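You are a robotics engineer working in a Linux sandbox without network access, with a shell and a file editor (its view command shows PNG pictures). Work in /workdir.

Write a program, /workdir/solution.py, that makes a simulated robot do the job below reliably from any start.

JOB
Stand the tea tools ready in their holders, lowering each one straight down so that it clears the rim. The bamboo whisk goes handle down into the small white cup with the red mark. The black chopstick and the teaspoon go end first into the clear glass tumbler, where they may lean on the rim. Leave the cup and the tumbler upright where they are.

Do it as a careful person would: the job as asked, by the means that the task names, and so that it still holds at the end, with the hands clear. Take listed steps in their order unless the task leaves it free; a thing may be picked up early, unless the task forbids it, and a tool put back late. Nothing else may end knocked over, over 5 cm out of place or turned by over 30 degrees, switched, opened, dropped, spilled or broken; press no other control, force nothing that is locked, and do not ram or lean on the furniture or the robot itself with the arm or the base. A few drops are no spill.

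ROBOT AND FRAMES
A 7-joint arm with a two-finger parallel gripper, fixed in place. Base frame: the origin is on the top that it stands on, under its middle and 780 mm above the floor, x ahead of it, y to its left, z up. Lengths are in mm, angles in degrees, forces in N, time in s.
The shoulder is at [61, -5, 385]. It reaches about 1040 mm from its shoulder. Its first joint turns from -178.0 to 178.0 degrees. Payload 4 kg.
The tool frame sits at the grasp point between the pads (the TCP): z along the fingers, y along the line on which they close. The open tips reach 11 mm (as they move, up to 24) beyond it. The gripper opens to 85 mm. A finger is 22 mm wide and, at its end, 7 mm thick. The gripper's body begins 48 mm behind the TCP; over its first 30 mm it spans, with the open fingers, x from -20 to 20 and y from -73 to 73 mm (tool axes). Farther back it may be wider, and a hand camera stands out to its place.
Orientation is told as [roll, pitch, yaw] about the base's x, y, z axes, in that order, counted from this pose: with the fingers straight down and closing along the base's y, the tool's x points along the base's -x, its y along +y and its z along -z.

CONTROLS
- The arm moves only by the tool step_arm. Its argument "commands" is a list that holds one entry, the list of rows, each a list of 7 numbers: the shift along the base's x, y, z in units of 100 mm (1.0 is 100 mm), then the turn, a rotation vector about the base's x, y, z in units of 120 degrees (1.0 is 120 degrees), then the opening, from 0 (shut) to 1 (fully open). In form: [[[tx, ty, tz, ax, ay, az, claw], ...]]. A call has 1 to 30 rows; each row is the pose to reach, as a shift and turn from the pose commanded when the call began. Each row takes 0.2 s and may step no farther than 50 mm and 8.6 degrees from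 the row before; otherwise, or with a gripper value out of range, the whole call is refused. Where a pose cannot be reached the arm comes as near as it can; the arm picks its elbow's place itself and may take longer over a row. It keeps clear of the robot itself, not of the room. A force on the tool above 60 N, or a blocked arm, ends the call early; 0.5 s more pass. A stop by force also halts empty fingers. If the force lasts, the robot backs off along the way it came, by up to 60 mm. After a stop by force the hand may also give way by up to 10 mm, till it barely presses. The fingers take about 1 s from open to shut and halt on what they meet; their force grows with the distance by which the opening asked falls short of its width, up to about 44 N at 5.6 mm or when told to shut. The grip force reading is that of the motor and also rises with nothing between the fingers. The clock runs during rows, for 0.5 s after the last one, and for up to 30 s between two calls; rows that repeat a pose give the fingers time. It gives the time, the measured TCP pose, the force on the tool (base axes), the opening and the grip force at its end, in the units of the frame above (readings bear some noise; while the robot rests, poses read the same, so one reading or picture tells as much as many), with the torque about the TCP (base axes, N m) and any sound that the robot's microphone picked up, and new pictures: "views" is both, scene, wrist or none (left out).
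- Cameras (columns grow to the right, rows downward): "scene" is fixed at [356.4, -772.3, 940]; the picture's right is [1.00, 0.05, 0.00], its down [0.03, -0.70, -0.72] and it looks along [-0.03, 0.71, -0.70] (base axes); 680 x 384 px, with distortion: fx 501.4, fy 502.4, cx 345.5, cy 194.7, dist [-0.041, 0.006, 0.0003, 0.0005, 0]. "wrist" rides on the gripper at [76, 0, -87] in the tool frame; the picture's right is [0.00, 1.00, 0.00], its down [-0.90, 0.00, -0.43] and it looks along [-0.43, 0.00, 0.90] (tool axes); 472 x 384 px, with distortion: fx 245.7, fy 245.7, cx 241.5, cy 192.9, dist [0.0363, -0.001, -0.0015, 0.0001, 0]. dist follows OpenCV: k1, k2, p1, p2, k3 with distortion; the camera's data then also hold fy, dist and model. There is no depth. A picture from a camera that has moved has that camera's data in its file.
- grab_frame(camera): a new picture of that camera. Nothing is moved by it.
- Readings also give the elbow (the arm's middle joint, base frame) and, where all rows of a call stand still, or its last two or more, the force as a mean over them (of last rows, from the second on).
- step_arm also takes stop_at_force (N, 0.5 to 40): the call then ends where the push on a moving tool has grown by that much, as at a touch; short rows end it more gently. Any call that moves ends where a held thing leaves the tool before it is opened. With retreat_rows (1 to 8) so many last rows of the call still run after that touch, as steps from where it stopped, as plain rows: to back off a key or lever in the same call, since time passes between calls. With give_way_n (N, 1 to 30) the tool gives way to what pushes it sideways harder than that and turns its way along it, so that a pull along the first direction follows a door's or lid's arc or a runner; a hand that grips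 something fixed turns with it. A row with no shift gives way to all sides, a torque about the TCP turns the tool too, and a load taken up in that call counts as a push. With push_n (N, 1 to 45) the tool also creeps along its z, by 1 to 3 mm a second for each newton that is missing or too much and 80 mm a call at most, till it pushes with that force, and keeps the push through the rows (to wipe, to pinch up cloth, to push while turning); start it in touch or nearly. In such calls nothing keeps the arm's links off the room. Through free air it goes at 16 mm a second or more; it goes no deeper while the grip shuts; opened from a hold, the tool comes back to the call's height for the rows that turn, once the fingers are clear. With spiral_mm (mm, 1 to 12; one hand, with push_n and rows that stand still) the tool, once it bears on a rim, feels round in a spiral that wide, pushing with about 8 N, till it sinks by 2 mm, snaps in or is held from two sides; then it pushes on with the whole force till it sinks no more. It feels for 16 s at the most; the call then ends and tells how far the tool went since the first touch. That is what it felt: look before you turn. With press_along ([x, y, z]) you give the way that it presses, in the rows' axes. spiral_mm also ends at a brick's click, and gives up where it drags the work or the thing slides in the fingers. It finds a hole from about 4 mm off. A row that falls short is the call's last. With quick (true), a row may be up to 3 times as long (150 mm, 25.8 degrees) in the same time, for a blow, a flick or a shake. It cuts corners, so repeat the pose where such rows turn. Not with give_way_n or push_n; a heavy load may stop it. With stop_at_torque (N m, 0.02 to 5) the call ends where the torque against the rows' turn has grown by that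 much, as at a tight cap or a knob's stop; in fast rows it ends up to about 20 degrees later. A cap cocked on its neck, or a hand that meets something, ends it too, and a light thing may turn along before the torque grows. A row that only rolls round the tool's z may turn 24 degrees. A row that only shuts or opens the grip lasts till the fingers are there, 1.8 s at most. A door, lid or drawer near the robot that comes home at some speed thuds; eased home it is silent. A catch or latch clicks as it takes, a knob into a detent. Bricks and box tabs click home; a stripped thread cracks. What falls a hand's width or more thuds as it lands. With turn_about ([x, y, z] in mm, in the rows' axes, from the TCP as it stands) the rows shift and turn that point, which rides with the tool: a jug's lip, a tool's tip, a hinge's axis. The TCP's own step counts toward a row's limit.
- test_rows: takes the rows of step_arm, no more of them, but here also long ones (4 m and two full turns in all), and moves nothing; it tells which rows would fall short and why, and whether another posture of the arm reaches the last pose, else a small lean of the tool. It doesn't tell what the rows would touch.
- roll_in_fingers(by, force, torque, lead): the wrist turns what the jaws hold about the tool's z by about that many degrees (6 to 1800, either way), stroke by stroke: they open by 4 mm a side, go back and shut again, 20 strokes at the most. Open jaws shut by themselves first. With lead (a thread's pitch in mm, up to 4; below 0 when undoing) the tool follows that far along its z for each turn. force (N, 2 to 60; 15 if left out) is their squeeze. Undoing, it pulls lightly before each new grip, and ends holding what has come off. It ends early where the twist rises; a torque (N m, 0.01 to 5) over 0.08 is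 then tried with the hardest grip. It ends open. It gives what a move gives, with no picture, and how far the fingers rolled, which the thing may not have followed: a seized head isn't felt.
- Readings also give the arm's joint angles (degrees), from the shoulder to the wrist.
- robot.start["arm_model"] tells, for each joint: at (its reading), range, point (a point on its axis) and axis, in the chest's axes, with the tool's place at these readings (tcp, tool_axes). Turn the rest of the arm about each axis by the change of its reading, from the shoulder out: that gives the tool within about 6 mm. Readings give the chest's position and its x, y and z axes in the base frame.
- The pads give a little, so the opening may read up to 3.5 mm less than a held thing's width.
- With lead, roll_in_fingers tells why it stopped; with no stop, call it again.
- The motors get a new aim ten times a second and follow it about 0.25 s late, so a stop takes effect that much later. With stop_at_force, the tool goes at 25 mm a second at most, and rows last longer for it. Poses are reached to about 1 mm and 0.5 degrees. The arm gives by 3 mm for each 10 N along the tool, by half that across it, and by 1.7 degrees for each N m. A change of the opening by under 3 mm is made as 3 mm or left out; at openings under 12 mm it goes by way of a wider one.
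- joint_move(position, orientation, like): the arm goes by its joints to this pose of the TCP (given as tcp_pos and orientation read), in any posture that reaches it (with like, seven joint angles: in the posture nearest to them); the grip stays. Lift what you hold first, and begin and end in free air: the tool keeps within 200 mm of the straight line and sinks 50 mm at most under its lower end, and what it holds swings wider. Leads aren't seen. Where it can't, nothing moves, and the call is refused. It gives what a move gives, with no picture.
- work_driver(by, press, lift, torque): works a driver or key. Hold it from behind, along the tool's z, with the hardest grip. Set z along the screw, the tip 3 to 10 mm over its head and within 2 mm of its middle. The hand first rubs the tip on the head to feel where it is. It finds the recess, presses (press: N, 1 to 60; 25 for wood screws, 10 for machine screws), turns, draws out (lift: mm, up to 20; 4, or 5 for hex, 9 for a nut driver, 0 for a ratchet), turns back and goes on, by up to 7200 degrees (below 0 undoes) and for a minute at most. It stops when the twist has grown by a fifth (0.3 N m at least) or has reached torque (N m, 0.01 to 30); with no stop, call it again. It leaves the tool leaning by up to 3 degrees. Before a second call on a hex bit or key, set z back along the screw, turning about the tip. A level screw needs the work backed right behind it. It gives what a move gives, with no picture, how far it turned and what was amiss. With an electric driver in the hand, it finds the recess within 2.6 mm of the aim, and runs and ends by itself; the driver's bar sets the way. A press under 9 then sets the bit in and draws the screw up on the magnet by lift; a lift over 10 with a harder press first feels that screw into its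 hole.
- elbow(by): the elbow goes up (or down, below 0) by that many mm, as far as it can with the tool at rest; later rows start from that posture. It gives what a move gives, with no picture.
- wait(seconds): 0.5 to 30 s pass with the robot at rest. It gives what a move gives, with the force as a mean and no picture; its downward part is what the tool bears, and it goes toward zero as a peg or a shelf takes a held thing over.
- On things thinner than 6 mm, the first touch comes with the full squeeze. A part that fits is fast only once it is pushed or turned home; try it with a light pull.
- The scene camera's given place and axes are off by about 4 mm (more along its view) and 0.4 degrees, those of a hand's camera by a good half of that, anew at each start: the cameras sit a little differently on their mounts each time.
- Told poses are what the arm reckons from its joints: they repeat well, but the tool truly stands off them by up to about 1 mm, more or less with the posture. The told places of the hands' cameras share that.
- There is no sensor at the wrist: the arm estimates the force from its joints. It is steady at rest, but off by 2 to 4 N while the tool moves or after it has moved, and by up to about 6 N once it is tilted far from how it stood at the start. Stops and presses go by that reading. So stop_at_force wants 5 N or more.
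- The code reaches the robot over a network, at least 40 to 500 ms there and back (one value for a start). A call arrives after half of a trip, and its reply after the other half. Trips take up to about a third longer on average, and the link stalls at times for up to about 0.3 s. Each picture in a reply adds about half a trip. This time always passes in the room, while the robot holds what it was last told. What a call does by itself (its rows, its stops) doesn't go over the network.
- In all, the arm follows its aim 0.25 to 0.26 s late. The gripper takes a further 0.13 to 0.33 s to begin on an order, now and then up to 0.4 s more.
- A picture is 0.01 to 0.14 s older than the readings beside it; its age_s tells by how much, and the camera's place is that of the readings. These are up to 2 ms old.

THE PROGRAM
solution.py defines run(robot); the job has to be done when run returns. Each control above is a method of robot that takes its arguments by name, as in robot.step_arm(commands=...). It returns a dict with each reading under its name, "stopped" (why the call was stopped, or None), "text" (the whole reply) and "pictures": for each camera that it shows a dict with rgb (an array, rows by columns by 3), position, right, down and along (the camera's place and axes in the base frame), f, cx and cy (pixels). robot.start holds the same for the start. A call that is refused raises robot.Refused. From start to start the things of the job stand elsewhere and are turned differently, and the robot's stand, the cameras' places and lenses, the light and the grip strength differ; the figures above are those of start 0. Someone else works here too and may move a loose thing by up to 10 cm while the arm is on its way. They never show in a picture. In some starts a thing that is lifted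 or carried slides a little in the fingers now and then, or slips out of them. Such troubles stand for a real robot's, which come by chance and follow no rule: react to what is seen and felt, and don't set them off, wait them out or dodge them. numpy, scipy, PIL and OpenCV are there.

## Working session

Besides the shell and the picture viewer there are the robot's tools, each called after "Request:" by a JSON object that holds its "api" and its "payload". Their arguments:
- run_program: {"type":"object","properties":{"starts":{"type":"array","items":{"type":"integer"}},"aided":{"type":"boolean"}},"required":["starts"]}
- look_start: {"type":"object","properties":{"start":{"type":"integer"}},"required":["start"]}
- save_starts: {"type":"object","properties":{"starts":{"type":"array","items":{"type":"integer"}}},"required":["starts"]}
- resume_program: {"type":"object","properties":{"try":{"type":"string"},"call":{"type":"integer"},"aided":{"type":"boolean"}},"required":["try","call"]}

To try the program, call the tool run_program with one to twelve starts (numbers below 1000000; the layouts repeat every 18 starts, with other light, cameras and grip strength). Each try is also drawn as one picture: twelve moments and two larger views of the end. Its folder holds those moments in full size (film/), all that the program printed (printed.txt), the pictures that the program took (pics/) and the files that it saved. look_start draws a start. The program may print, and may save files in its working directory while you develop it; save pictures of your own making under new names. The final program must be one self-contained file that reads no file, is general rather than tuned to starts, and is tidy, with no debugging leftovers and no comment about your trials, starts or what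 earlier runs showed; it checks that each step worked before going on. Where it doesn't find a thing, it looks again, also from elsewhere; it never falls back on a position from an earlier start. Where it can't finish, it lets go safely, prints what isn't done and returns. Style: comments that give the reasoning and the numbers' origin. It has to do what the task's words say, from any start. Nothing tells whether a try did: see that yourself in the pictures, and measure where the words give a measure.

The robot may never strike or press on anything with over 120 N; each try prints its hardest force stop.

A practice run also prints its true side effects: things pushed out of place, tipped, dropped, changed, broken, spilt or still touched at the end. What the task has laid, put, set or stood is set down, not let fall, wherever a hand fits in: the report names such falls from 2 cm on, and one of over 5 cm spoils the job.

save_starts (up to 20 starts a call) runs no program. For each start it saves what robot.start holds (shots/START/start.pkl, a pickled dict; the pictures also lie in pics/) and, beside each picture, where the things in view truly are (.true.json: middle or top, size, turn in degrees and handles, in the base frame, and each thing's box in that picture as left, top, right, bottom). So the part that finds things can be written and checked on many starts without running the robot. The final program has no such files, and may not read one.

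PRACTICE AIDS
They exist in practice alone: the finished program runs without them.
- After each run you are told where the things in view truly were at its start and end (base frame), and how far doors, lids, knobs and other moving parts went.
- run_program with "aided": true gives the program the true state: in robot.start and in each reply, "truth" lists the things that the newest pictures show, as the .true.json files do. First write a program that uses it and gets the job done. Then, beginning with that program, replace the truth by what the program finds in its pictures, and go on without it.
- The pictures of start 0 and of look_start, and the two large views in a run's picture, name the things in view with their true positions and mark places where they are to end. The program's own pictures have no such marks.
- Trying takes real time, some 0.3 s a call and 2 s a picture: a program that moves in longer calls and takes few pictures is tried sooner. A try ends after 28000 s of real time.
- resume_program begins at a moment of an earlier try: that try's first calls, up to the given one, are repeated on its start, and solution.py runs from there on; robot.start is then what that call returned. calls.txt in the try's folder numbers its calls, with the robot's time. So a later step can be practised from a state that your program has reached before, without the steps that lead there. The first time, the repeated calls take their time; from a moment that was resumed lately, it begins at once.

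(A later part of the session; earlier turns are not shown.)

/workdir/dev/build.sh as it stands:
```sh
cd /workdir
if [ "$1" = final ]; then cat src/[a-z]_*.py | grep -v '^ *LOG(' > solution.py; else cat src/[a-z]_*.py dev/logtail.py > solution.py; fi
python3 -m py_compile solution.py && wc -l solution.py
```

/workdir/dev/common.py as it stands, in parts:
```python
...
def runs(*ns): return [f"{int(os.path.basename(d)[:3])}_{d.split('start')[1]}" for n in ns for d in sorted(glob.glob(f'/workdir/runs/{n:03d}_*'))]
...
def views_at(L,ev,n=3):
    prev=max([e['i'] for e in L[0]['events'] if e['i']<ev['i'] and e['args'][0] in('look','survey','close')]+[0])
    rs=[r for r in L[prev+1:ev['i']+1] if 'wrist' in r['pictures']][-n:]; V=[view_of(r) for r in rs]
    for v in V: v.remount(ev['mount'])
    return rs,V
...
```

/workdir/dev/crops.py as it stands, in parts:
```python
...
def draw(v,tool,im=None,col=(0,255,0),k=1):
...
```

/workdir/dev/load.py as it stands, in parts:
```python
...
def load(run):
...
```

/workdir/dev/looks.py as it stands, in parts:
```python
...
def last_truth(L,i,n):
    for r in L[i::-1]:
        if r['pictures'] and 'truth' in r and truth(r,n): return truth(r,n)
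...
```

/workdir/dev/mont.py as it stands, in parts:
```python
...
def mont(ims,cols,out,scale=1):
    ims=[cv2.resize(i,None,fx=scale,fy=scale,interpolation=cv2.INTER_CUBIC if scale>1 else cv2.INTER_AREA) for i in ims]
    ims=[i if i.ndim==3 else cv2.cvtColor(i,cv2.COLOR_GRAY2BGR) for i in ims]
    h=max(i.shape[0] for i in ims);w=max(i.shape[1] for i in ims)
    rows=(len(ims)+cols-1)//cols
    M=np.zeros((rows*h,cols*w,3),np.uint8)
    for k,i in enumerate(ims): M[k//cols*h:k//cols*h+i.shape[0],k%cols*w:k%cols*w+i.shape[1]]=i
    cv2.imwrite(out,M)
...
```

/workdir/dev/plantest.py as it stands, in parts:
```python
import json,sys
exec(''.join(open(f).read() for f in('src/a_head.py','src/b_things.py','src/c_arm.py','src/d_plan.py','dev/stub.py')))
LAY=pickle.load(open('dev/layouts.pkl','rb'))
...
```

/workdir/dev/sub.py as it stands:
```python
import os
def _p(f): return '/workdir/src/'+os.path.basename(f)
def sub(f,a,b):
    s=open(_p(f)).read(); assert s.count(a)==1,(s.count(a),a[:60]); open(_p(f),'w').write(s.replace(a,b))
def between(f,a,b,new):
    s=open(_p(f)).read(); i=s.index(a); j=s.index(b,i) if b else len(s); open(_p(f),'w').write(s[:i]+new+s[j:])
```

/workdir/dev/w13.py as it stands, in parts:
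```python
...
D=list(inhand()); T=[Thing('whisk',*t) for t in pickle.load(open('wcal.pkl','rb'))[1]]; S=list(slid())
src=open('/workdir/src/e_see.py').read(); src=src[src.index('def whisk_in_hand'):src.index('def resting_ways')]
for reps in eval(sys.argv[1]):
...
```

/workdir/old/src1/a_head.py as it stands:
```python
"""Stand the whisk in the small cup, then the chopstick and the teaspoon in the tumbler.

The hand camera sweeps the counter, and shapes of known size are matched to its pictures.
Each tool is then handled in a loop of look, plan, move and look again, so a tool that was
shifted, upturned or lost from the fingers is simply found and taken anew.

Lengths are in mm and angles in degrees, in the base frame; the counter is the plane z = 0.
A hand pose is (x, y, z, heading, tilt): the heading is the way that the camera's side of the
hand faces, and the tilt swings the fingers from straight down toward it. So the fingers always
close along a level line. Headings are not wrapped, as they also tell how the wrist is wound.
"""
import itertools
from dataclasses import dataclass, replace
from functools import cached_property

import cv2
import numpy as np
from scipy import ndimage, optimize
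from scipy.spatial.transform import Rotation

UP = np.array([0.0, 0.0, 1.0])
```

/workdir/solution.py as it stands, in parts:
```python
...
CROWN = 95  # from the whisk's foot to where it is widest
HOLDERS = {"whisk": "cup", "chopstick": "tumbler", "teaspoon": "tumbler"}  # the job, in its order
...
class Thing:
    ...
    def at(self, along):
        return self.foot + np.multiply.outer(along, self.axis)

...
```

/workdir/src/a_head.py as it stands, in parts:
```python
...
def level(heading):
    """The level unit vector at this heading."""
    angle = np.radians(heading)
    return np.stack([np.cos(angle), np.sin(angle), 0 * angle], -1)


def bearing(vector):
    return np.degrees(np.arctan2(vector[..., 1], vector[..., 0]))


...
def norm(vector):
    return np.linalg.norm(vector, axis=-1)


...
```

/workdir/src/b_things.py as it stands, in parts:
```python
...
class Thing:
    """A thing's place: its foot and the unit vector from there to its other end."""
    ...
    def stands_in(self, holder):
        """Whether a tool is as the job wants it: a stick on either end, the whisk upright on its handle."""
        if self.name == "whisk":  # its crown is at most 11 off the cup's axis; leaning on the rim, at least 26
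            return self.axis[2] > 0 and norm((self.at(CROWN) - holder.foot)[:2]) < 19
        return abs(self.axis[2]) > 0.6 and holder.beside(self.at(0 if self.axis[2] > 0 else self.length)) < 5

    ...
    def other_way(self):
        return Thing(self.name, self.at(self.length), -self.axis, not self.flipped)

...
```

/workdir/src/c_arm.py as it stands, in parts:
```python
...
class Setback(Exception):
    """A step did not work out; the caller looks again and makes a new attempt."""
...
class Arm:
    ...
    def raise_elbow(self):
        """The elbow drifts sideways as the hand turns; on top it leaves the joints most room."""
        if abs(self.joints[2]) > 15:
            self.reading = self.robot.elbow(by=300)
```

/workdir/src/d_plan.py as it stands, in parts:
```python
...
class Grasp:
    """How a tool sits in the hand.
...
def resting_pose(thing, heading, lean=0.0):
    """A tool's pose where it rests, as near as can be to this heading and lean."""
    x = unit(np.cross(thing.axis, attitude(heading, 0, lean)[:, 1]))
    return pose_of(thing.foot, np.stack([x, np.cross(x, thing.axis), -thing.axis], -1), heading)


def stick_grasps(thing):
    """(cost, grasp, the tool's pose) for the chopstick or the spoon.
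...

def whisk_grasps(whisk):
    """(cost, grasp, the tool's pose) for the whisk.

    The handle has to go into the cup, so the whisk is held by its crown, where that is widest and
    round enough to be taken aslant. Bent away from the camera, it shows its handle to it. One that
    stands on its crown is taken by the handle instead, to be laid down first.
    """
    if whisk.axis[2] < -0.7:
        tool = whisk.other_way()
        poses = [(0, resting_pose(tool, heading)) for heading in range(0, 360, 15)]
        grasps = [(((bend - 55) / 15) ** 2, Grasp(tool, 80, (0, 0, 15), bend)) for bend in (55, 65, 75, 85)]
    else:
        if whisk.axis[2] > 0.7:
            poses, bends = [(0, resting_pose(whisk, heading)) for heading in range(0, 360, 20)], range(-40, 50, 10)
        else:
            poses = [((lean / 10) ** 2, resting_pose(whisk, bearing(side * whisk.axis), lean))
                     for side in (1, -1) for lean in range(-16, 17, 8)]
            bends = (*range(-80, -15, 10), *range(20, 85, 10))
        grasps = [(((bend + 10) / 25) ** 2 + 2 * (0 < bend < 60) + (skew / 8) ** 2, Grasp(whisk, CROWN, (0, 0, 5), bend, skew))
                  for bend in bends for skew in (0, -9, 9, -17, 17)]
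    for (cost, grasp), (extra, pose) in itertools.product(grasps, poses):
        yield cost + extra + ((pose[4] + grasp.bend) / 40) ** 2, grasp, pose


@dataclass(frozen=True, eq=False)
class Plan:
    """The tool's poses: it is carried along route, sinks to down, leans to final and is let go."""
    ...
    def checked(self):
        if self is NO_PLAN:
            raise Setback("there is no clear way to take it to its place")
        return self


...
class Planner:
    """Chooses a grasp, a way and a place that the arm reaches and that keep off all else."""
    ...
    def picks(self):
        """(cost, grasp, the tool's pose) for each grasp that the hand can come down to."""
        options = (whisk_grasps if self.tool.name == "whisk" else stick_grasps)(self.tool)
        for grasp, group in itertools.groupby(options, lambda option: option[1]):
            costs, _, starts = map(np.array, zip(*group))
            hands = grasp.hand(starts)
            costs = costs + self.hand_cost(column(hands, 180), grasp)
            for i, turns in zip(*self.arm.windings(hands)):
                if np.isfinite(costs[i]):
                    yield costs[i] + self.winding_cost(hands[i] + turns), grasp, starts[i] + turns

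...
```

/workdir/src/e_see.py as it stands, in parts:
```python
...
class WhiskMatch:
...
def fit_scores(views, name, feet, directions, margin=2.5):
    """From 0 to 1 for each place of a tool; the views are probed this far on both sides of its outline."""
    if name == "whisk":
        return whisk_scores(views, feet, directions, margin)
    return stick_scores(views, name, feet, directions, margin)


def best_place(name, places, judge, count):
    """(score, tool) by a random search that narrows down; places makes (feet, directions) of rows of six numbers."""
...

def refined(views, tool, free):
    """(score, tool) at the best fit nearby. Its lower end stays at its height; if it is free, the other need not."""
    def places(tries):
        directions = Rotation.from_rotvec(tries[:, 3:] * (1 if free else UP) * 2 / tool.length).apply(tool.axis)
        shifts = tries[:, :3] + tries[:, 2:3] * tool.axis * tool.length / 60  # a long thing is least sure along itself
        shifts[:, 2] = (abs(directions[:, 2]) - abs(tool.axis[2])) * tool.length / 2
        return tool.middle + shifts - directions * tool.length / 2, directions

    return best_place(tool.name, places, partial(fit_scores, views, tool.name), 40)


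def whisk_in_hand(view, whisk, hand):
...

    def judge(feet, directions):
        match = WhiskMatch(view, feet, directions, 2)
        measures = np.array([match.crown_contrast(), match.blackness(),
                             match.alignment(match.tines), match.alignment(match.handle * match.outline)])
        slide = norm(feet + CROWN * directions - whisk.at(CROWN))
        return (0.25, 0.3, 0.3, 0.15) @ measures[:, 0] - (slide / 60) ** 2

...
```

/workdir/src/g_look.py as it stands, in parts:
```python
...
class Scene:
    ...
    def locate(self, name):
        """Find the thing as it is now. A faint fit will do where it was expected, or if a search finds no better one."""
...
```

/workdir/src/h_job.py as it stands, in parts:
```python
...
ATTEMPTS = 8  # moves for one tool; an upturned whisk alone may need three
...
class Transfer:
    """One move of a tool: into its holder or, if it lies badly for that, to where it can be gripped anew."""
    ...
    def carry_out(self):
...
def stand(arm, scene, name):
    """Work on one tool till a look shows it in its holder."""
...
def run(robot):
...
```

```bash
cd /workdir && export OMP_NUM_THREADS=1 OPENBLAS_NUM_THREADS=1 && sed -i 's/g\.balls/g.thing.balls/' dev/plantest.py; cat > dev/pt.sh <<'E'
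cd /workdir; export OMP_NUM_THREADS=1 OPENBLAS_NUM_THREADS=1
python3 dev/plantest.py $(seq 0 8) > dev/o1.txt 2>&1 & python3 dev/plantest.py $(seq 9 17) > dev/o2.txt 2>&1; wait; cat dev/o1.txt dev/o2.txt | grep -E "clear|Error|line"
for n in whisk chopstick teaspoon; do echo $n $(cat dev/o1.txt dev/o2.txt | grep $n | grep -o "cost [0-9]*" | cut -c6- | xargs); done
E
sh dev/pt.sh; cat dev/o1.txt dev/o2.txt | grep -E "whisk" | sed 's/whisk *flip 0 along  95//; s/off.*top/top/; s/  */ /g'
```

```text
whisk 3 3 3 5 2 3 3 8 7 4 3 3 2 19 3 2 8 7
chopstick 4 2 4 3 7 3 4 3 6 3 3 6 6 5 2 3 4 3
teaspoon 11 12 13 15 9 34 18 12 9 12 13 10 10 16 7 9 13 12
 0 pick [0 0 0] gap 25 room 39 | cost 3.0 h -30 top 69 gap 25,25,25 room 39 t 0.6
 1 pick [0 0 0] gap 25 room 39 | cost 3.0 h -30 top 69 gap 24,25,25 room 31 t 0.6
 2 pick [-60 -20 0] gap 24 room 46 | cost 3.7 h -135 top 89 gap 25,25,25 room 23 t 0.6
 3 pick [-20 -20 0] gap 25 room 37 | cost 5.3 h -90 top 89 gap 18,16,16 room 20 t 1.1
 4 pick [-40 0 0] gap 24 room 33 | cost 2.9 h -45 top 89 gap 22,25,25 room 26 t 0.6
 5 pick [-80 -10 0] gap 19 room 34 | cost 3.2 h -75 top 89 gap 23,25,25 room 23 t 0.7
 6 pick [-20 -20 0] gap 25 room 39 | cost 3.1 h -105 top 89 gap 25,25,25 room 31 t 0.9
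 7 pick [160 -10 0] gap 18 room 36 | cost 8.7 h 105 top 169 gap 25,24,24 room 21 t 1.3
 8 pick [-100 -20 0] gap 25 room 33 | cost 7.1 h -90 top 234 gap 25,21,21 room 25 t 1.2
 9 pick [-100 -20 0] gap 24 room 31 | cost 4.5 h -90 top 89 gap 25,25,25 room 27 t 0.8
10 pick [0 0 0] gap 20 room 38 | cost 3.1 h 0 top 89 gap 19,18,18 room 38 t 0.6
11 pick [ 80 -10 0] gap 25 room 35 | cost 3.1 h 120 top 89 gap 25,25,25 room 24 t 1.4
12 pick [0 0 0] gap 25 room 41 | cost 2.2 h 0 top 89 gap 23,23,23 room 38 t 0.6
13 pick [180 -30 -17] gap 18 room 35 | cost 19.0 h 135 top 169 gap 10,10,10 room 14 t 1.0
14 pick [-80 0 0] gap 19 room 38 | cost 3.8 h -15 top 89 gap 25,25,25 room 34 t 0.9
15 pick [0 0 0] gap 25 room 26 | cost 2.2 h 0 top 89 gap 25,25,25 room 26 t 0.6
16 pick [-100 -10 0] gap 18 room 36 | cost 8.7 h -60 top 234 gap 25,22,22 room 22 t 1.2
17 pick [-20 0 0] gap 25 room 39 | cost 7.2 h 0 top 89 gap 25,25,25 room 19 t 1.1
```

```bash
cd /workdir && export OMP_NUM_THREADS=1 OPENBLAS_NUM_THREADS=1; python3 dev/plantest2.py lying,up 0 36 > dev/o1.txt 2>&1 & python3 dev/plantest2.py inv,lean 0 36 > dev/o2.txt 2>&1; wait; cat dev/o1.txt dev/o2.txt | sed 's/there is no clear way to take it to its place//' | cut -c1-100
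```

```text
9 whisk  0 0.2931027412414551
    [506.  81.  21.] -6 9.0 teaspoon
22 whisk  0 0.2888340950012207
    [ 429. -346.   21.] 19 6.0 cup stack
27 whisk  1 0.28484106063842773
    [566.  58.  21.] 109 8.0 cup stack
lying fail 3 of 36 [16. 26.] 1.1s
up fail 0 of 36 [3. 7.] 1.0s
14 whisk  13 0.07561397552490234
    [508. 146.  54.] -180 9.0 cup stack
inv fail 1 of 36 [26. 34.] 0.4s
7 whisk  0 0.2507059574127197
    [652. 294.  56.] -81 -2.0 cup stack
13 whisk  0 0.2272663116455078
    [752. 404.  56.] -68 2.0 cup stack
20 whisk  0 0.178863525390625
    [845. 127.  56.] 44 45.0 tumbler
31 whisk  0 0.2343425750732422
    [738. 404.  56.] -118 -12.0 cup stack
lean fail 4 of 36 [ 5. 11.] 0.7s
```

```bash
cd /workdir && export OMP_NUM_THREADS=1 OPENBLAS_NUM_THREADS=1 && python3 - <<'E'
import sys; sys.path.insert(0,'dev')
from sub import *
between('d_plan.py','def whisk_grasps','@dataclass(frozen=True, eq=False)\nclass Plan','''def crown_grasps(whisk):
    """(cost, grasp, the tool's pose) for the whisk by its crown, which leaves the handle free for the cup.

    The crown is round enough to be taken aslant. With the hand bent back, its camera sees the handle too.
    """
    if whisk.axis[2] > 0.7:
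        poses, bends = [(0, resting_pose(whisk, heading)) for heading in range(0, 360, 20)], range(-40, 50, 10)
    else:
        poses = [((lean / 10) ** 2, resting_pose(whisk, bearing(side * whisk.axis), lean))
                 for side in (1, -1) for lean in range(-16, 17, 8)]
        bends = (*range(-80, -15, 10), *range(20, 85, 10))
    for bend, skew in itertools.product(bends, (0, -9, 9, -17, 17)):
        grasp = Grasp(whisk, CROWN, (0, 0, 5), bend, skew)
        cost = ((bend + 15) / 25) ** 2 + 2 * (0 < bend < 60) + (skew / 8) ** 2
        for extra, pose in poses:
            yield cost + extra + ((pose[4] + bend) / 40) ** 2, grasp, pose


def handle_grasps(whisk):
    """The same by its handle, to lay it down on a free spot if its crown is underneath or hemmed in."""
    tool = whisk.other_way()
    lying = tool.axis[2] < 0.7
    for bend in range(55, 150 if lying else 90, 10):
        grasp = Grasp(tool, 80, (0, 0, 15), bend)
        for heading in [bearing(tool.axis)] if lying else range(0, 360, 15):
            yield ((bend - (100 if lying else 55)) / 20) ** 2 + 15 * lying, grasp, resting_pose(tool, heading)


def all_grasps(tool):
    if tool.name != "whisk":
        yield from stick_grasps(tool)
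        return
    if tool.axis[2] > -0.7:
        yield from crown_grasps(tool)
    if tool.axis[2] < 0.7:
        yield from handle_grasps(tool)


''')
sub('d_plan.py','''        options = (whisk_grasps if self.tool.name == "whisk" else stick_grasps)(self.tool)
        for grasp, group in itertools.groupby(options,''','''        for grasp, group in itertools.groupby(all_grasps(self.tool),''')
E
python3 dev/plantest2.py lying,chopstick 0 54 > dev/o1.txt 2>&1 & python3 dev/plantest2.py teaspoon 0 72 > dev/o2.txt 2>&1; wait; cat dev/o1.txt dev/o2.txt | sed 's/there is no clear way to take it to its place//' | cut -c1-100
```

```text
lying fail 0 of 54 [16. 34.] 1.3s
41 chopstick  3 1.0332846641540527
    [ 393. -129.    3.] 126 8.0 tumbler
chopstick fail 1 of 54 [5. 7.] 3.1s
28 teaspoon  0 0.8131155967712402
    [ 538. -102.    6.] 12 24.0 dish
32 teaspoon  5 0.6384389400482178
    [511. -90.   6.] 165 46.0 dish
40 teaspoon  0 0.608191728591919
    [ 393. -428.    6.] 21 15.0 dish
48 teaspoon  0 0.4010810852050781
    [ 522. -165.    6.] -148 24.0 mixing bowl
66 teaspoon  0 0.5694963932037354
    [ 510. -159.    6.] 37 29.0 mixing bowl
teaspoon fail 5 of 72 [16. 29.] 2.4s
```

```bash
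cd /workdir && python3 - <<'E'
import sys; sys.path.insert(0,'dev')
from sub import *
between('h_job.py','def stand(','def run(','''def stand(arm, scene, name):
    """Work on one tool till a look shows it in its holder."""
    tried = Counter()
    while not (tool := scene.locate(name)).stands_in(scene.known[HOLDERS[name]]):
        if tried.total() == ATTEMPTS:
            raise Setback(f"{ATTEMPTS} attempts did not get it there")
        planner = Planner(arm, scene, tool, scene.locate(HOLDERS[name]))
        arm.raise_elbow()
        plan = planner.plan(tried)
        tried[plan.grasp.kind] += 1
        try:
            Transfer(planner, plan).carry_out()
        except Setback as setback:
            print(f"The {name} needs another attempt: {setback}.")


''')
E
sh dev/build.sh; cat > dev/sum.sh <<'E'
# sum.sh run : one line per start with the notable events
for d in /workdir/runs/$(printf %03d $1)_start*; do echo "${d##*start}: $(awk '$3=="look"&&$4!="cup"&&$4!="tumbler"{printf "%s%s ",substr($4,1,1),substr($5,2)} $3=="plan"{printf "[%s P%d] ",$1,$5} $3=="touch"{printf "t%d ",$4} $3=="held"{printf "H%s ",$11} $3=="survey"{printf "S "} $3=="SETBACK"{printf "!%s:%s_%s_%s_%s_%s ",$1,$5,$6,$7,$8,$9}' $d/notes.txt)"; done
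E
```

```text
1519 solution.py
```

Request:
{"api": "run_program", "payload": {"starts": [58,100,101,102,103], "aided": true}}

```text
start 58: the program ran to its end; ended at 594 s after 396 calls; force stops 0; side effects: none; picture: runs/016_start58/film.png
truly, at the start (base frame, mm): bamboo whisk middle [382.0, -269.0, 54.0], turned 6.0 degrees; sake cup top [669.0, -316.0, 5.0], turned -93.0 degrees; teaspoon middle [320.0, -400.0, 7.0], turned 180.0 degrees; chopstick middle [133.0, -211.0, 4.0], turned 78.0 degrees; plastic cup middle [529.0, -282.0, 146.0], turned 180.0 degrees; plastic cup middle [529.0, -282.0, 141.0], turned 180.0 degrees; plastic cup middle [529.0, -282.0, 136.0], turned 180.0 degrees; plastic cup middle [529.0, -282.0, 131.0], turned 180.0 degrees; plastic cup middle [529.0, -282.0, 126.0], turned 180.0 degrees; plastic cup middle [529.0, -282.0, 121.0], turned 180.0 degrees; plastic cup middle [529.0, -282.0, 116.0], turned 180.0 degrees; plastic cup middle [529.0, -282.0, 111.0], turned 180.0 degrees; plastic cup middle [529.0, -282.0, 106.0], turned 180.0 degrees; plastic cup middle [529.0, -282.0, 101.0], turned 180.0 degrees; plastic cup middle [529.0, -282.0, 96.0], turned 180.0 degrees; plastic cup middle [529.0, -282.0, 92.0], turned 180.0 degrees
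truly, at the end (base frame, mm): bamboo whisk middle [670.0, -315.0, 59.0], turned 16.0 degrees; sake cup top [669.0, -316.0, 5.0], turned -93.0 degrees; teaspoon middle [272.0, -275.0, 69.0], turned -169.0 degrees; tumbler top [260.0, -286.0, 12.0], turned 174.0 degrees; chopstick middle [237.0, -252.0, 103.0], turned -60.0 degrees; tumbler middle [260.0, -286.0, 46.0], turned 174.0 degrees; plastic glove middle [-32.0, -309.0, 2.0], its own corners [[28.0, -202.0, 0.0], [-115.0, -190.0, 0.0], [-155.0, -326.0, 16.0], [33.0, -414.0, 10.0]], 100% lying open; plastic glove middle [-41.0, -316.0, 0.0], its own corners [[10.0, -188.0, 0.0], [-135.0, -204.0, 0.0], [-170.0, -348.0, 1.0], [4.0, -462.0, 0.0]], 100% lying open; steel mixing bowl middle [220.0, -597.0, 49.0], turned 180.0 degrees; plastic cup middle [529.0, -282.0, 146.0], turned 180.0 degrees; plastic glove middle [-63.0, -605.0, 0.0], its own corners [[-36.0, -444.0, 0.0], [-185.0, -500.0, 1.0], [-138.0, -733.0, 0.0], [74.0, -700.0, 0.0]], 100% lying open; small dish middle [424.0, -471.0, 12.0], turned -110.0 degrees; plastic cup middle [529.0, -282.0, 141.0], turned 180.0 degrees; plastic cup middle [529.0, -282.0, 136.0], turned 180.0 degrees; plastic cup middle [529.0, -282.0, 131.0], turned 180.0 degrees; plastic glove middle [-59.0, -610.0, 1.0], its own corners [[14.0, -487.0, 0.0], [-150.0, -485.0, 1.0], [-144.0, -725.0, 6.0], [58.0, -712.0, 6.0]], 100% lying open
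truly, parts that move: kettle lid turns from 0 (shut) to 82 (open) degrees: -0 at the start, -0 to -0 on the way, -0 at the end
The chopstick needs another attempt: it is no longer where it was.
The chopstick needs another attempt: it is no longer where it was.
The chopstick needs another attempt: it is no longer where it was.
The whisk stands in the cup.
The chopstick stands in the tumbler.
The teaspoon stands in the tumbler.

start 100: the program ran to its end; ended at 452 s after 293 calls; force stops 0; side effects: none; picture: runs/016_start100/film.png
truly, at the start (base frame, mm): bamboo whisk middle [502.0, 69.0, 54.0], turned 107.0 degrees; sake cup top [667.0, 243.0, 5.0], turned -68.0 degrees; teaspoon middle [529.0, -11.0, 7.0], turned 44.0 degrees; chopstick middle [340.0, -9.0, 4.0], turned -131.0 degrees; plastic cup middle [574.0, 175.0, 146.0], turned -135.0 degrees; plastic cup middle [574.0, 175.0, 141.0], turned -135.0 degrees; plastic cup middle [574.0, 175.0, 136.0], turned -135.0 degrees; plastic cup middle [574.0, 175.0, 131.0], turned -135.0 degrees; plastic cup middle [574.0, 175.0, 126.0], turned -135.0 degrees; plastic cup middle [574.0, 175.0, 121.0], turned -135.0 degrees; plastic cup middle [574.0, 175.0, 116.0], turned -135.0 degrees; plastic cup middle [574.0, 175.0, 111.0], turned -135.0 degrees; plastic cup middle [574.0, 175.0, 106.0], turned -135.0 degrees; plastic cup middle [574.0, 175.0, 101.0], turned -135.0 degrees; plastic cup middle [574.0, 175.0, 96.0], turned -135.0 degrees; plastic cup middle [574.0, 175.0, 92.0], turned -135.0 degrees
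truly, at the end (base frame, mm): bamboo whisk middle [669.0, 242.0, 59.0], turned 107.0 degrees; sake cup top [667.0, 243.0, 5.0], turned -68.0 degrees; teaspoon middle [400.0, -92.0, 67.0], turned -121.0 degrees; tumbler top [393.0, -103.0, 12.0], turned 134.0 degrees; chopstick middle [360.0, -80.0, 104.0], turned -30.0 degrees; steel mixing bowl middle [578.0, -266.0, 49.0], turned -135.0 degrees; tumbler middle [393.0, -103.0, 46.0], turned 134.0 degrees; plastic glove middle [383.0, -472.0, 0.0], its own corners [[289.0, -340.0, 0.0], [223.0, -484.0, 1.0], [421.0, -616.0, 0.0], [548.0, -442.0, 0.0]], 100% lying open; plastic glove middle [390.0, -473.0, 1.0], its own corners [[354.0, -334.0, 0.0], [237.0, -448.0, 1.0], [411.0, -614.0, 6.0], [544.0, -462.0, 6.0]], 100% lying open; small dish middle [633.0, -33.0, 12.0], turned -65.0 degrees; plastic glove middle [196.0, -241.0, 2.0], its own corners [[163.0, -123.0, 0.0], [53.0, -215.0, 0.0], [122.0, -340.0, 16.0], [316.0, -269.0, 10.0]], 100% lying open; plastic glove middle [195.0, -252.0, 0.0], its own corners [[141.0, -126.0, 0.0], [49.0, -239.0, 0.0], [126.0, -366.0, 1.0], [329.0, -324.0, 0.0]], 100% lying open; plastic cup middle [574.0, 175.0, 146.0], turned -135.0 degrees; plastic cup middle [574.0, 175.0, 141.0], turned -135.0 degrees; plastic cup middle [574.0, 175.0, 136.0], turned -135.0 degrees; plastic cup middle [574.0, 175.0, 131.0], turned -135.0 degrees
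truly, parts that move: kettle switch turns from 0 (shut) to 14 (open) degrees: 0 at the start, 0 to 0 on the way, 0 at the end; kettle lid turns from 0 (shut) to 82 (open) degrees: -0 at the start, -0 to -0 on the way, -0 at the end
The whisk stands in the cup.
The chopstick stands in the tumbler.
The teaspoon stands in the tumbler.

start 101: the program ran to its end; ended at 380 s after 298 calls; force stops 0; side effects: none; picture: runs/016_start101/film.png
truly, at the start (base frame, mm): bamboo whisk middle [454.0, 99.0, 54.0], turned 107.0 degrees; sake cup top [734.0, 195.0, 5.0], turned 3.0 degrees; teaspoon middle [477.0, -41.0, 7.0], turned -117.0 degrees; chopstick middle [310.0, -20.0, 4.0], turned 55.0 degrees; plastic cup middle [574.0, 175.0, 146.0], turned -135.0 degrees; plastic cup middle [574.0, 175.0, 141.0], turned -135.0 degrees; plastic cup middle [574.0, 175.0, 136.0], turned -135.0 degrees; plastic cup middle [574.0, 175.0, 131.0], turned -135.0 degrees; plastic cup middle [574.0, 175.0, 126.0], turned -135.0 degrees; plastic cup middle [574.0, 175.0, 121.0], turned -135.0 degrees; plastic cup middle [574.0, 175.0, 116.0], turned -135.0 degrees; plastic cup middle [574.0, 175.0, 111.0], turned -135.0 degrees; plastic cup middle [574.0, 175.0, 106.0], turned -135.0 degrees; plastic cup middle [574.0, 175.0, 101.0], turned -135.0 degrees; plastic cup middle [574.0, 175.0, 96.0], turned -135.0 degrees; plastic cup middle [574.0, 175.0, 92.0], turned -135.0 degrees
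truly, at the end (base frame, mm): bamboo whisk middle [736.0, 196.0, 59.0], turned 147.0 degrees; sake cup top [734.0, 195.0, 5.0], turned 3.0 degrees; teaspoon middle [374.0, -143.0, 67.0], turned -114.0 degrees; tumbler top [369.0, -154.0, 12.0], turned 140.0 degrees; chopstick middle [334.0, -130.0, 104.0], turned 149.0 degrees; tumbler middle [369.0, -154.0, 46.0], turned 140.0 degrees; steel mixing bowl middle [578.0, -266.0, 49.0], turned -135.0 degrees; plastic glove middle [196.0, -241.0, 2.0], its own corners [[163.0, -123.0, 0.0], [53.0, -215.0, 0.0], [122.0, -340.0, 16.0], [316.0, -269.0, 10.0]], 100% lying open; plastic glove middle [195.0, -252.0, 0.0], its own corners [[141.0, -126.0, 0.0], [49.0, -239.0, 0.0], [126.0, -366.0, 1.0], [329.0, -324.0, 0.0]], 100% lying open; small dish middle [633.0, -33.0, 12.0], turned -65.0 degrees; plastic glove middle [383.0, -472.0, 0.0], its own corners [[289.0, -340.0, 0.0], [223.0, -484.0, 1.0], [421.0, -616.0, 0.0], [548.0, -442.0, 0.0]], 100% lying open; plastic glove middle [390.0, -473.0, 1.0], its own corners [[354.0, -334.0, 0.0], [237.0, -448.0, 1.0], [411.0, -614.0, 6.0], [544.0, -462.0, 6.0]], 100% lying open; small dish middle [698.0, -96.0, 12.0], turned -135.0 degrees; plastic cup middle [574.0, 175.0, 146.0], turned -135.0 degrees; plastic cup middle [574.0, 175.0, 141.0], turned -135.0 degrees; plastic cup middle [574.0, 175.0, 136.0], turned -135.0 degrees
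truly, parts that move: kettle switch turns from 0 (shut) to 14 (open) degrees: 0 at the start, 0 to 0 on the way, 0 at the end; kettle lid turns from 0 (shut) to 82 (open) degrees: -0 at the start, -0 to -0 on the way, -0 at the end
The whisk stands in the cup.
The chopstick stands in the tumbler.
The teaspoon stands in the tumbler.

start 102: the program ran to its end; ended at 524 s after 381 calls; force stops 0; side effects: none; picture: runs/016_start102/film.png
truly, at the start (base frame, mm): bamboo whisk middle [518.0, 35.0, 54.0], turned 128.0 degrees; sake cup top [670.0, 247.0, 5.0], turned 121.0 degrees; teaspoon middle [473.0, -108.0, 7.0], turned -122.0 degrees; tumbler top [407.0, -36.0, 12.0], turned -177.0 degrees; chopstick middle [320.0, 5.0, 4.0], turned -132.0 degrees; plastic cup middle [574.0, 175.0, 146.0], turned -135.0 degrees; plastic cup middle [574.0, 175.0, 141.0], turned -135.0 degrees; plastic cup middle [574.0, 175.0, 136.0], turned -135.0 degrees; plastic cup middle [574.0, 175.0, 131.0], turned -135.0 degrees; plastic cup middle [574.0, 175.0, 126.0], turned -135.0 degrees; plastic cup middle [574.0, 175.0, 121.0], turned -135.0 degrees; plastic cup middle [574.0, 175.0, 116.0], turned -135.0 degrees; plastic cup middle [574.0, 175.0, 111.0], turned -135.0 degrees; plastic cup middle [574.0, 175.0, 106.0], turned -135.0 degrees; plastic cup middle [574.0, 175.0, 101.0], turned -135.0 degrees; plastic cup middle [574.0, 175.0, 96.0], turned -135.0 degrees
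truly, at the end (base frame, mm): bamboo whisk middle [669.0, 250.0, 59.0], turned 128.0 degrees; sake cup top [670.0, 247.0, 5.0], turned 121.0 degrees; teaspoon middle [398.0, -26.0, 67.0], turned -57.0 degrees; tumbler top [407.0, -36.0, 12.0], turned -177.0 degrees; chopstick middle [441.0, -14.0, 103.0], turned -149.0 degrees; tumbler middle [407.0, -36.0, 46.0], turned -177.0 degrees; plastic cup middle [574.0, 175.0, 146.0], turned -135.0 degrees; plastic cup middle [574.0, 175.0, 141.0], turned -135.0 degrees; plastic cup middle [574.0, 175.0, 136.0], turned -135.0 degrees; plastic cup middle [574.0, 175.0, 131.0], turned -135.0 degrees; plastic cup middle [574.0, 175.0, 126.0], turned -135.0 degrees; plastic cup middle [574.0, 175.0, 121.0], turned -135.0 degrees; plastic cup middle [574.0, 175.0, 116.0], turned -135.0 degrees; plastic cup middle [574.0, 175.0, 111.0], turned -135.0 degrees; plastic cup middle [574.0, 175.0, 106.0], turned -135.0 degrees; plastic cup middle [574.0, 175.0, 101.0], turned -135.0 degrees
truly, parts that move: kettle switch turns from 0 (shut) to 14 (open) degrees: 0 at the start, 0 to 0 on the way, 0 at the end; kettle lid turns from 0 (shut) to 82 (open) degrees: -0 at the start, -0 to -0 on the way, -0 at the end
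The chopstick needs another attempt: the way is out of reach.
The teaspoon needs another attempt: it is no longer where it was.
The teaspoon needs another attempt: it is no longer where it was.
The whisk stands in the cup.
The chopstick stands in the tumbler.
The teaspoon stands in the tumbler.

start 103: the program ran to its end; ended at 547 s after 354 calls; force stops 0; side effects: none; picture: runs/016_start103/film.png
truly, at the start (base frame, mm): bamboo whisk middle [673.0, 214.0, 54.0], turned 53.0 degrees; sake cup top [746.0, 419.0, 5.0], turned -32.0 degrees; teaspoon middle [583.0, 185.0, 7.0], turned 155.0 degrees; tumbler top [470.0, 109.0, 12.0], turned -7.0 degrees; chopstick middle [424.0, 33.0, 4.0], turned -45.0 degrees; plastic cup middle [715.0, 316.0, 146.0], turned -135.0 degrees; plastic cup middle [715.0, 316.0, 141.0], turned -135.0 degrees; plastic cup middle [715.0, 316.0, 136.0], turned -135.0 degrees; plastic cup middle [715.0, 316.0, 131.0], turned -135.0 degrees; plastic cup middle [715.0, 316.0, 126.0], turned -135.0 degrees; tumbler middle [470.0, 109.0, 46.0], turned -7.0 degrees; plastic cup middle [715.0, 316.0, 121.0], turned -135.0 degrees; plastic cup middle [715.0, 316.0, 116.0], turned -135.0 degrees; plastic cup middle [715.0, 316.0, 111.0], turned -135.0 degrees; plastic cup middle [715.0, 316.0, 106.0], turned -135.0 degrees
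truly, at the end (base frame, mm): bamboo whisk middle [746.0, 420.0, 59.0], turned 5.0 degrees; sake cup top [746.0, 419.0, 5.0], turned -32.0 degrees; teaspoon middle [473.0, 97.0, 68.0], turned 107.0 degrees; tumbler top [470.0, 109.0, 12.0], turned -7.0 degrees; chopstick middle [430.0, 95.0, 106.0], turned -172.0 degrees; tumbler middle [470.0, 109.0, 46.0], turned -7.0 degrees; plastic cup middle [715.0, 316.0, 146.0], turned -135.0 degrees; plastic cup middle [715.0, 316.0, 141.0], turned -135.0 degrees; plastic cup middle [715.0, 316.0, 136.0], turned -135.0 degrees; plastic cup middle [715.0, 316.0, 131.0], turned -135.0 degrees; plastic cup middle [715.0, 316.0, 126.0], turned -135.0 degrees; plastic cup middle [715.0, 316.0, 121.0], turned -135.0 degrees; plastic cup middle [715.0, 316.0, 116.0], turned -135.0 degrees; plastic cup middle [715.0, 316.0, 111.0], turned -135.0 degrees; plastic cup middle [715.0, 316.0, 106.0], turned -135.0 degrees; plastic cup middle [715.0, 316.0, 101.0], turned -135.0 degrees
truly, parts that move: kettle lid turns from 0 (shut) to 82 (open) degrees: -0 at the start, -0 to -0 on the way, -0 at the end; kettle switch turns from 0 (shut) to 14 (open) degrees: 0 at the start, 0 to 0 on the way, 0 at the end; kitchen scale tare button slides from 0 (shut) to 2 (open) mm: -0 at the start, -0 to -0 on the way, -0 at the end
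The whisk needs another attempt: it is no longer where it was.
The chopstick needs another attempt: it is no longer where it was.
The whisk stands in the cup.
The chopstick stands in the tumbler.
The teaspoon stands in the tumbler.
```

```bash
cd /workdir && sh dev/sum.sh 16; for s in 58 102 103; do grep -B1 SETBACK runs/016_start$s/notes.txt | grep -v -E 'SETBACK|--' | cut -c1-120; done; grep held runs/016*/notes.txt | cut -c14-130
```

```text
100: S w.34 [47 P3] Ht2 t0 w.40 c.45 [90 P3] t0 t0 c.52 t.37 [131 P12] t0 t0 t.09 w.38 c.49 t.07 
101: S w.41 [48 P3] Ht1 t0 w.41 c.55 [92 P6] t0 t0 c.52 t.39 [139 P10] t0 t2 t.09 w.47 c.51 t.09 
102: S w.33 [48 P2] Ht1 t0 w.44 c.49 [90 P6] !90:way_is_out_of_reach c.53 [106 P8] t0 t1 c.50 t.45 [154 P21] !160:is_no_longer_where_it t.40 [176 P23] !182:is_no_longer_where_it t.40 [200 P24] t1 t-1 t.10 w.48 c.39 t.11 
103: S w.33 [47 P21] !52:is_no_longer_where_it w.39 [72 P20] Ht4 Ht3 t0 w.44 c.56 [115 P5] !121:is_no_longer_where_it c.55 [136 P5] t0 t-2 c.44 t.43 [179 P16] t0 t-2 t.06 w.53 c.41 t.07 
58: S w.47 [48 P3] Ht5 Ht1 t-1 w.53 c.55 [90 P4] !94:is_no_longer_where_it c.55 [110 P7] !117:is_no_longer_where_it c.58 [139 P7] !145:is_no_longer_where_it c.58 [163 P3] t0 t2 c.55 t.42 [209 P9] t0 t-1 t.07 w.48 c.53 t.08 
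94 t215 close 100 0.43 [ 0.4 -0.1  0. ] -57.02 1.00
117 t266 close 45 0.37 [-0.3  0.1  0. ] -33.67 1.00
145 t328 close 100 0.41 [-1.9  0.4  0. ] -60.14 1.00
90 t194 plan cost 6.9 flip 0 along 160 hand [-132.   30.   -0.] to [ 398.  -69.  185. -105.  -60.   -0.] final [-12.  33
160 t327 close 45 0.19 [ 1.5 -1.2  0. ] 15.79 0.99
182 t368 close 45 0.20 [ 0.8 -0.7  0. ] 20.43 0.99
52 t127 close 100 0.08 [-1.9 -1.   0. ] 0 1.00
121 t285 close 45 0.00 [-7.8 -6.5  0. ] -39.36 1.00
t100/notes.txt:59 t143 held <whisk 666,244,123 t0 h-180> 0.63 <whisk 666,245,121 t2 h-166> [-1.1  0.7 -1.5]
t101/notes.txt:60 t123 held <whisk 734,198,123 t0 h120> 0.71 <whisk 735,198,121 t1 h-52> [ 1.5 -0.9 -2.3]
t102/notes.txt:60 t133 held <whisk 668,248,123 t0 h-180> 0.75 <whisk 668,247,123 t1 h152> [-1.7 -0.6  0.1]
t103/notes.txt:85 t201 held <whisk 746,420,123 t0 h75> 0.80 <whisk 741,421,125 t4 h-117> [-6.7 -2.4  1.8]
t103/notes.txt:88 t210 held <whisk 746,420,123 t0 h150> 0.86 <whisk 744,420,123 t3 h-20> [ 0.6 -0.5  0.1]
t58/notes.txt:60 t139 held <whisk 668,-316,123 t0 h180> 0.81 <whisk 670,-314,123 t5 h49> [5.2 5.9 0.6]
t58/notes.txt:62 t145 held <whisk 668,-316,123 t0 h49> 0.83 <whisk 668,-315,123 t1 h143> [-0.3  1.8  0.1]
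```

View /workdir/runs/016_start58/film.png

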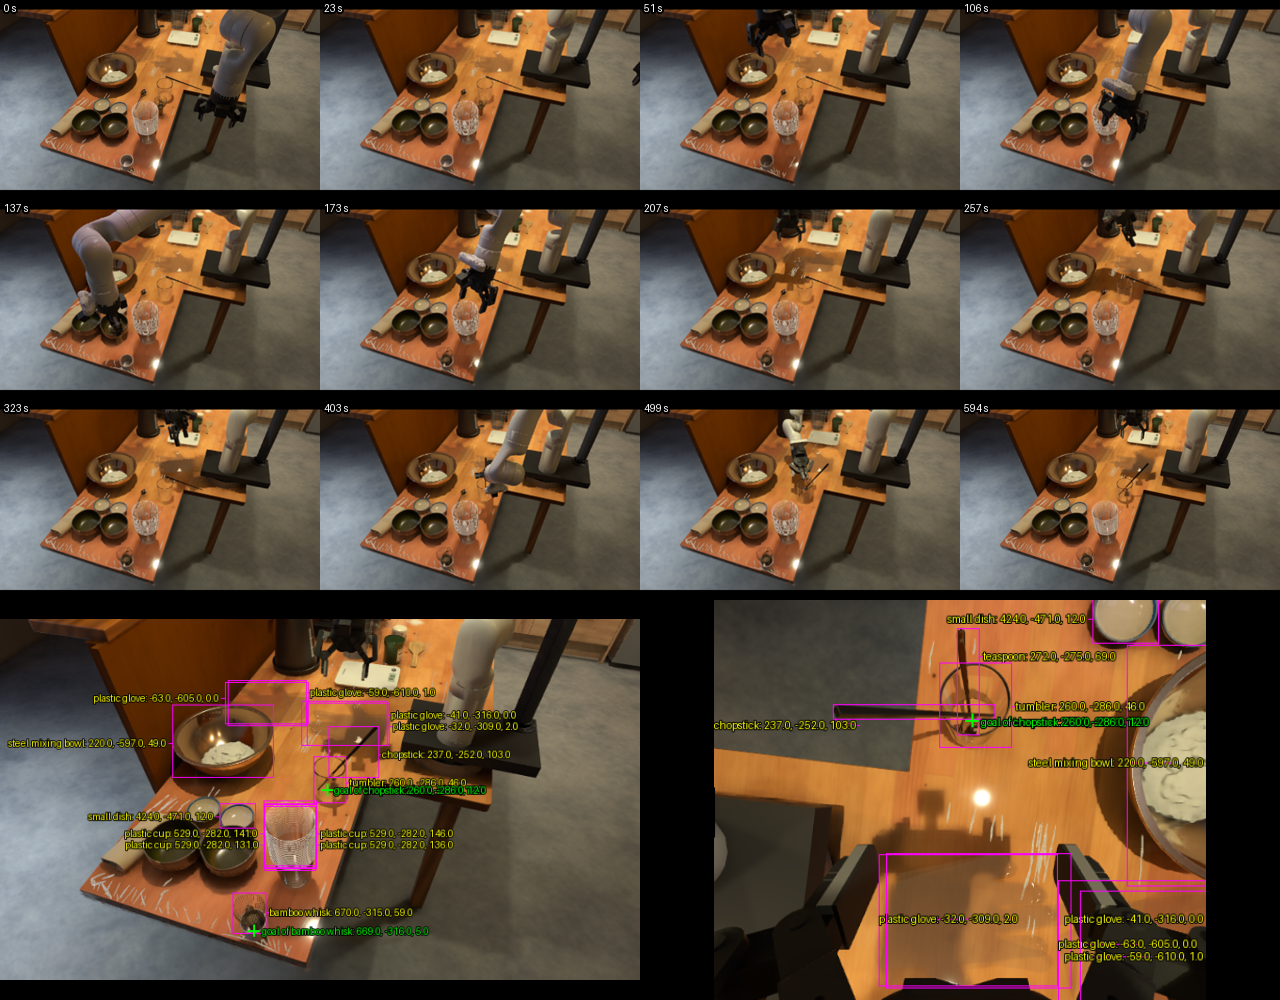

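```bash
cd /workdir/dev && export OMP_NUM_THREADS=1 OPENBLAS_NUM_THREADS=1 && cat > c2.py <<'E'
from looks import *
ims=[]
for w in sys.argv[1:]:
    run,i=w.split(':'); L=load(run); E=[e for e in L[0]['events'] if e['i']<=int(i)]; name=[e['args'][1] for e in E if e['args'][0]=='look' and e['args'][1] in HOLDERS][-1]; ev=[e for e in E if e['args'][0]=='close'][-1]
    rs,V=views_at(L,ev,1); k=Thing(*ev['known'][name]); t=last_truth(L,ev['i'],name); s,f=refined(V,k,False); print(w,fmt(k),fmt(f),t['centre'],t['yaw'])
    ims.append(draw(V[0],f,draw(V[0],k),(255,255,0))[:330,90:390])
mont(ims,4,'v.png')
E
python3 c2.py 16_58:94 16_102:160 16_102:182 16_103:52
```

```text
16_58:94 <131,-214,3 t90 h78> <143,-158,3 t90 h79> [133.0, -211.0, 4.0] 78.0
16_102:160 <473,-110,6 t90 h-121> <481,-99,6 t90 h-117> [473.0, -108.0, 7.0] -122.0
16_102:182 <473,-110,6 t90 h-122> <482,-97,6 t90 h-118> [473.0, -108.0, 7.0] -122.0
16_103:52 <674,212,54 t0 h-180> <672,211,54 t0 h-180> [673.0, 214.0, 54.0] 53.0
```

View /workdir/dev/v.png

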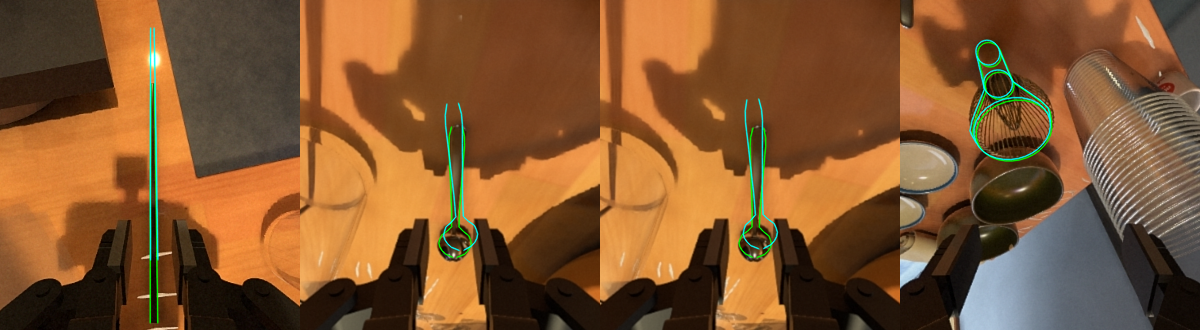

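```bash
cd /workdir/dev && export OMP_NUM_THREADS=1 OPENBLAS_NUM_THREADS=1 && python3 - <<'E'
from sub import *
sub('e_see.py','def refined(views, tool, free):','def refined(views, tool, free=False, leash=np.inf):')
sub('e_see.py','''    """(score, tool) at the best fit nearby. Its lower end stays at its height; if it is free, the other need not."""
''','''    """(score, tool) at the best fit nearby; the score fades to nothing over the length of the leash.

    The tool's lower end stays at its height; if it is free, the other need not.
    """
''')
sub('e_see.py','''    return best_place(tool.name, places, partial(fit_scores, views, tool.name), 40)''','''    def judge(feet, directions):
        strayed = np.maximum(norm(feet - tool.foot), norm(feet + tool.length * directions - tool.at(tool.length)))
        return fit_scores(views, tool.name, feet, directions) * np.maximum(1 - strayed / leash, 0)

    return best_place(tool.name, places, judge, 40)''')
sub('a_head.py',', partial','')
E
cat > c3.py <<'E'
from looks import *
R={}; rnd=np.random.default_rng(0)
for run in runs(10,12,13,15,16):
    L=load(run)
    for ev in L[0]['events']:
        if ev['args'][0]=='look' and ev['args'][1] in HOLDERS: name=ev['args'][1]
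        if ev['args'][0]=='close':
            rs,V=views_at(L,ev,1); t=last_truth(L,ev['i'],name); k=Thing(*ev['known'][name])
            if k.axis[2]<-.9: continue
            def chk(k):
                s,w=refined(V,k,leash=float(sys.argv[1])); a=dict(whisk=95,chopstick=136,teaspoon=92)[name]; d=w.at(a)-k.at(a); sl=d@w.axis*(name!='whisk'); return s,norm(d-sl*w.axis),abs(sl),np.degrees(np.arccos(min(1,w.axis@k.axis))),f"{run}:{ev['i']}"
            moved=norm(k.middle-t['centre'])>12
            R.setdefault((name,'moved' if moved else 'true'),[]).append(chk(k))
            if not moved:
              for _ in range(6):
                ax=Rotation.from_euler('z',rnd.normal(0,15),degrees=True).apply(k.axis); m=k.middle+rnd.uniform(30,100)*level(rnd.uniform(0,360))
                R.setdefault((name,'sim'),[]).append(chk(Thing(name,m-ax*k.length/2,ax)))
for (n,k),l in sorted(R.items()):
    X=np.array([x[:4] for x in l]); ok=(X[:,1]<7)&(X[:,2]<20)&(X[:,3]<8)
    if k=='true': print(n,k,len(l),'scores',np.sort(X[:,0])[:5].round(2),'max',X[:,1:].max(0).round(1),'bad',(~ok).sum())
    else: print(n,k,len(l),'passing scores',np.sort(X[ok,0])[::-1][:8].round(2))
E
python3 c3.py 120 > o1.txt & python3 c3.py 70 > o2.txt; wait; cat o1.txt o2.txt; python3 - <<'E'
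from load import *
L=load('16_102')
for r in L[88:93]: print(r['i'],r['call'],np.round(r['tcp_pos']),np.round(r['orientation']),np.round(r['joint angles']))
E
grep -n "fall short" ../runs/016_start102/calls.txt | head -3 | cut -c1-400
```

```text
chopstick moved 2 passing scores []
chopstick sim 252 passing scores [0.41 0.38 0.35 0.32 0.3  0.27 0.25 0.22]
chopstick true 42 scores [0.28 0.29 0.33 0.34 0.35] max [1.4 2.7 0.6] bad 0
teaspoon moved 1 passing scores [0.18]
teaspoon sim 246 passing scores [0.15 0.12 0.12 0.09 0.09 0.07 0.07 0.07]
teaspoon true 41 scores [0.09 0.16 0.18 0.19 0.19] max [ 3.  13.   3.6] bad 0
whisk moved 5 passing scores [0.13 0.07 0.  ]
whisk sim 378 passing scores [0.11 0.08 0.04 0.03 0.02 0.02 0.02 0.02]
whisk true 63 scores [0.08 0.12 0.12 0.16 0.17] max [4.3 0.  5.1] bad 0
chopstick moved 2 passing scores []
chopstick sim 252 passing scores [0.39 0.33 0.32 0.31 0.3  0.28 0.27 0.26]
chopstick true 42 scores [0.28 0.29 0.33 0.34 0.35] max [1.3 2.5 0.6] bad 0
teaspoon moved 1 passing scores [0.17]
teaspoon sim 246 passing scores [0.14 0.11 0.11 0.11 0.09 0.08 0.07 0.06]
teaspoon true 41 scores [0.09 0.14 0.17 0.17 0.18] max [ 3.  13.6  3.4] bad 0
whisk moved 5 passing scores [0.12 0.06 0.  ]
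whisk sim 378 passing scores [0.11 0.1  0.08 0.03 0.03 0.02 0.02 0.02]
whisk true 63 scores [0.08 0.12 0.12 0.15 0.17] max [4.3 0.  4.9] bad 0
88 grab_frame [ 497. -113.  273.] [   0.   -0. -104.] [-22.  28. -10.  97.   6.  56.  85.]
89 step_arm [ 295. -122.  266.] [   0.   25. -119.] [-65.  14. -13. 128. -26.  51. 132.]
90 grab_frame [ 295. -122.  266.] [   0.   25. -119.] [-65.  14. -13. 128. -26.  51. 132.]
91 step_arm [ 294. -121.  266.] [   0.   25. -119.] [-65.  14. -13. 128. -25.  51. 131.]
92 step_arm [ 294. -121.  266.] [   0.   25. -119.] [-65.  14. -13. 128. -25.  51. 131.]
```

```bash
cd /workdir/dev && export OMP_NUM_THREADS=1 OPENBLAS_NUM_THREADS=1 && sed -i "s/^    else: print(n,k,len(l),'passing scores',.*/    else: print(n,k,len(l),'pass',(X[ok,0]>FAINT[n]*.8).sum(),[(np.round(x[:4],2),x[4]) for x,o in zip(l,ok) if o and k=='moved' and n!='whisk'])/" c3.py; python3 c3.py 200 > o1.txt & python3 c3.py 350 > o2.txt; wait; cat o1.txt o2.txt; grep -n "test_rows" ../runs/016_start102/calls.txt | head -2 | cut -c1-200; grep -E "^(90|106) " ../runs/016_start102/notes.txt | cut -c1-140
```

```text
chopstick moved 2 pass 0 []
chopstick sim 252 pass 10 []
chopstick true 42 scores [0.29 0.32 0.34 0.34 0.35] max [ 1.3 29.7  0.7] bad 1
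teaspoon moved 1 pass 1 [(array([0.19, 6.35, 2.07, 3.72]), '12_49:166')]
teaspoon sim 246 pass 5 []
teaspoon true 41 scores [0.09 0.17 0.18 0.18 0.19] max [ 2.9 15.3  5.4] bad 0
whisk moved 5 pass 1 []
whisk sim 378 pass 1 []
whisk true 63 scores [0.08 0.12 0.12 0.16 0.17] max [4.3 0.  5.1] bad 0
chopstick moved 2 pass 0 []
chopstick sim 252 pass 10 []
chopstick true 42 scores [0.29 0.34 0.34 0.34 0.35] max [ 1.4 30.3  0.7] bad 1
teaspoon moved 1 pass 1 [(array([0.19, 6.35, 2.07, 3.72]), '12_49:166')]
teaspoon sim 246 pass 5 []
teaspoon true 41 scores [0.09 0.17 0.18 0.19 0.19] max [ 2.3 17.6  5.4] bad 0
whisk moved 5 pass 1 []
whisk sim 378 pass 1 []
whisk true 63 scores [0.08 0.12 0.12 0.16 0.17] max [4.3 0.  5.1] bad 0
2:2 2.6 s test_rows
6:6 8.0 s test_rows
90 t194 look tumbler 0.92 <tumbl 406,-38,46 t0 h-180>
90 t194 plan cost 6.9 flip 0 along 160 hand [-132.   30.   -0.] to [ 398.  -69.  185. -105.  -60.   -0.] final [-12.  33.]
90 t194 SETBACK the way is out of reach
106 t223 look tumbler 0.91 <tumbl 406,-38,46 t0 h-180>
106 t223 plan cost 8.2 flip 0 along 160 hand [ 48. -30.  -0.] to [402. -52. 185.  75.  60.  -0.] final [-29.  21.]
```

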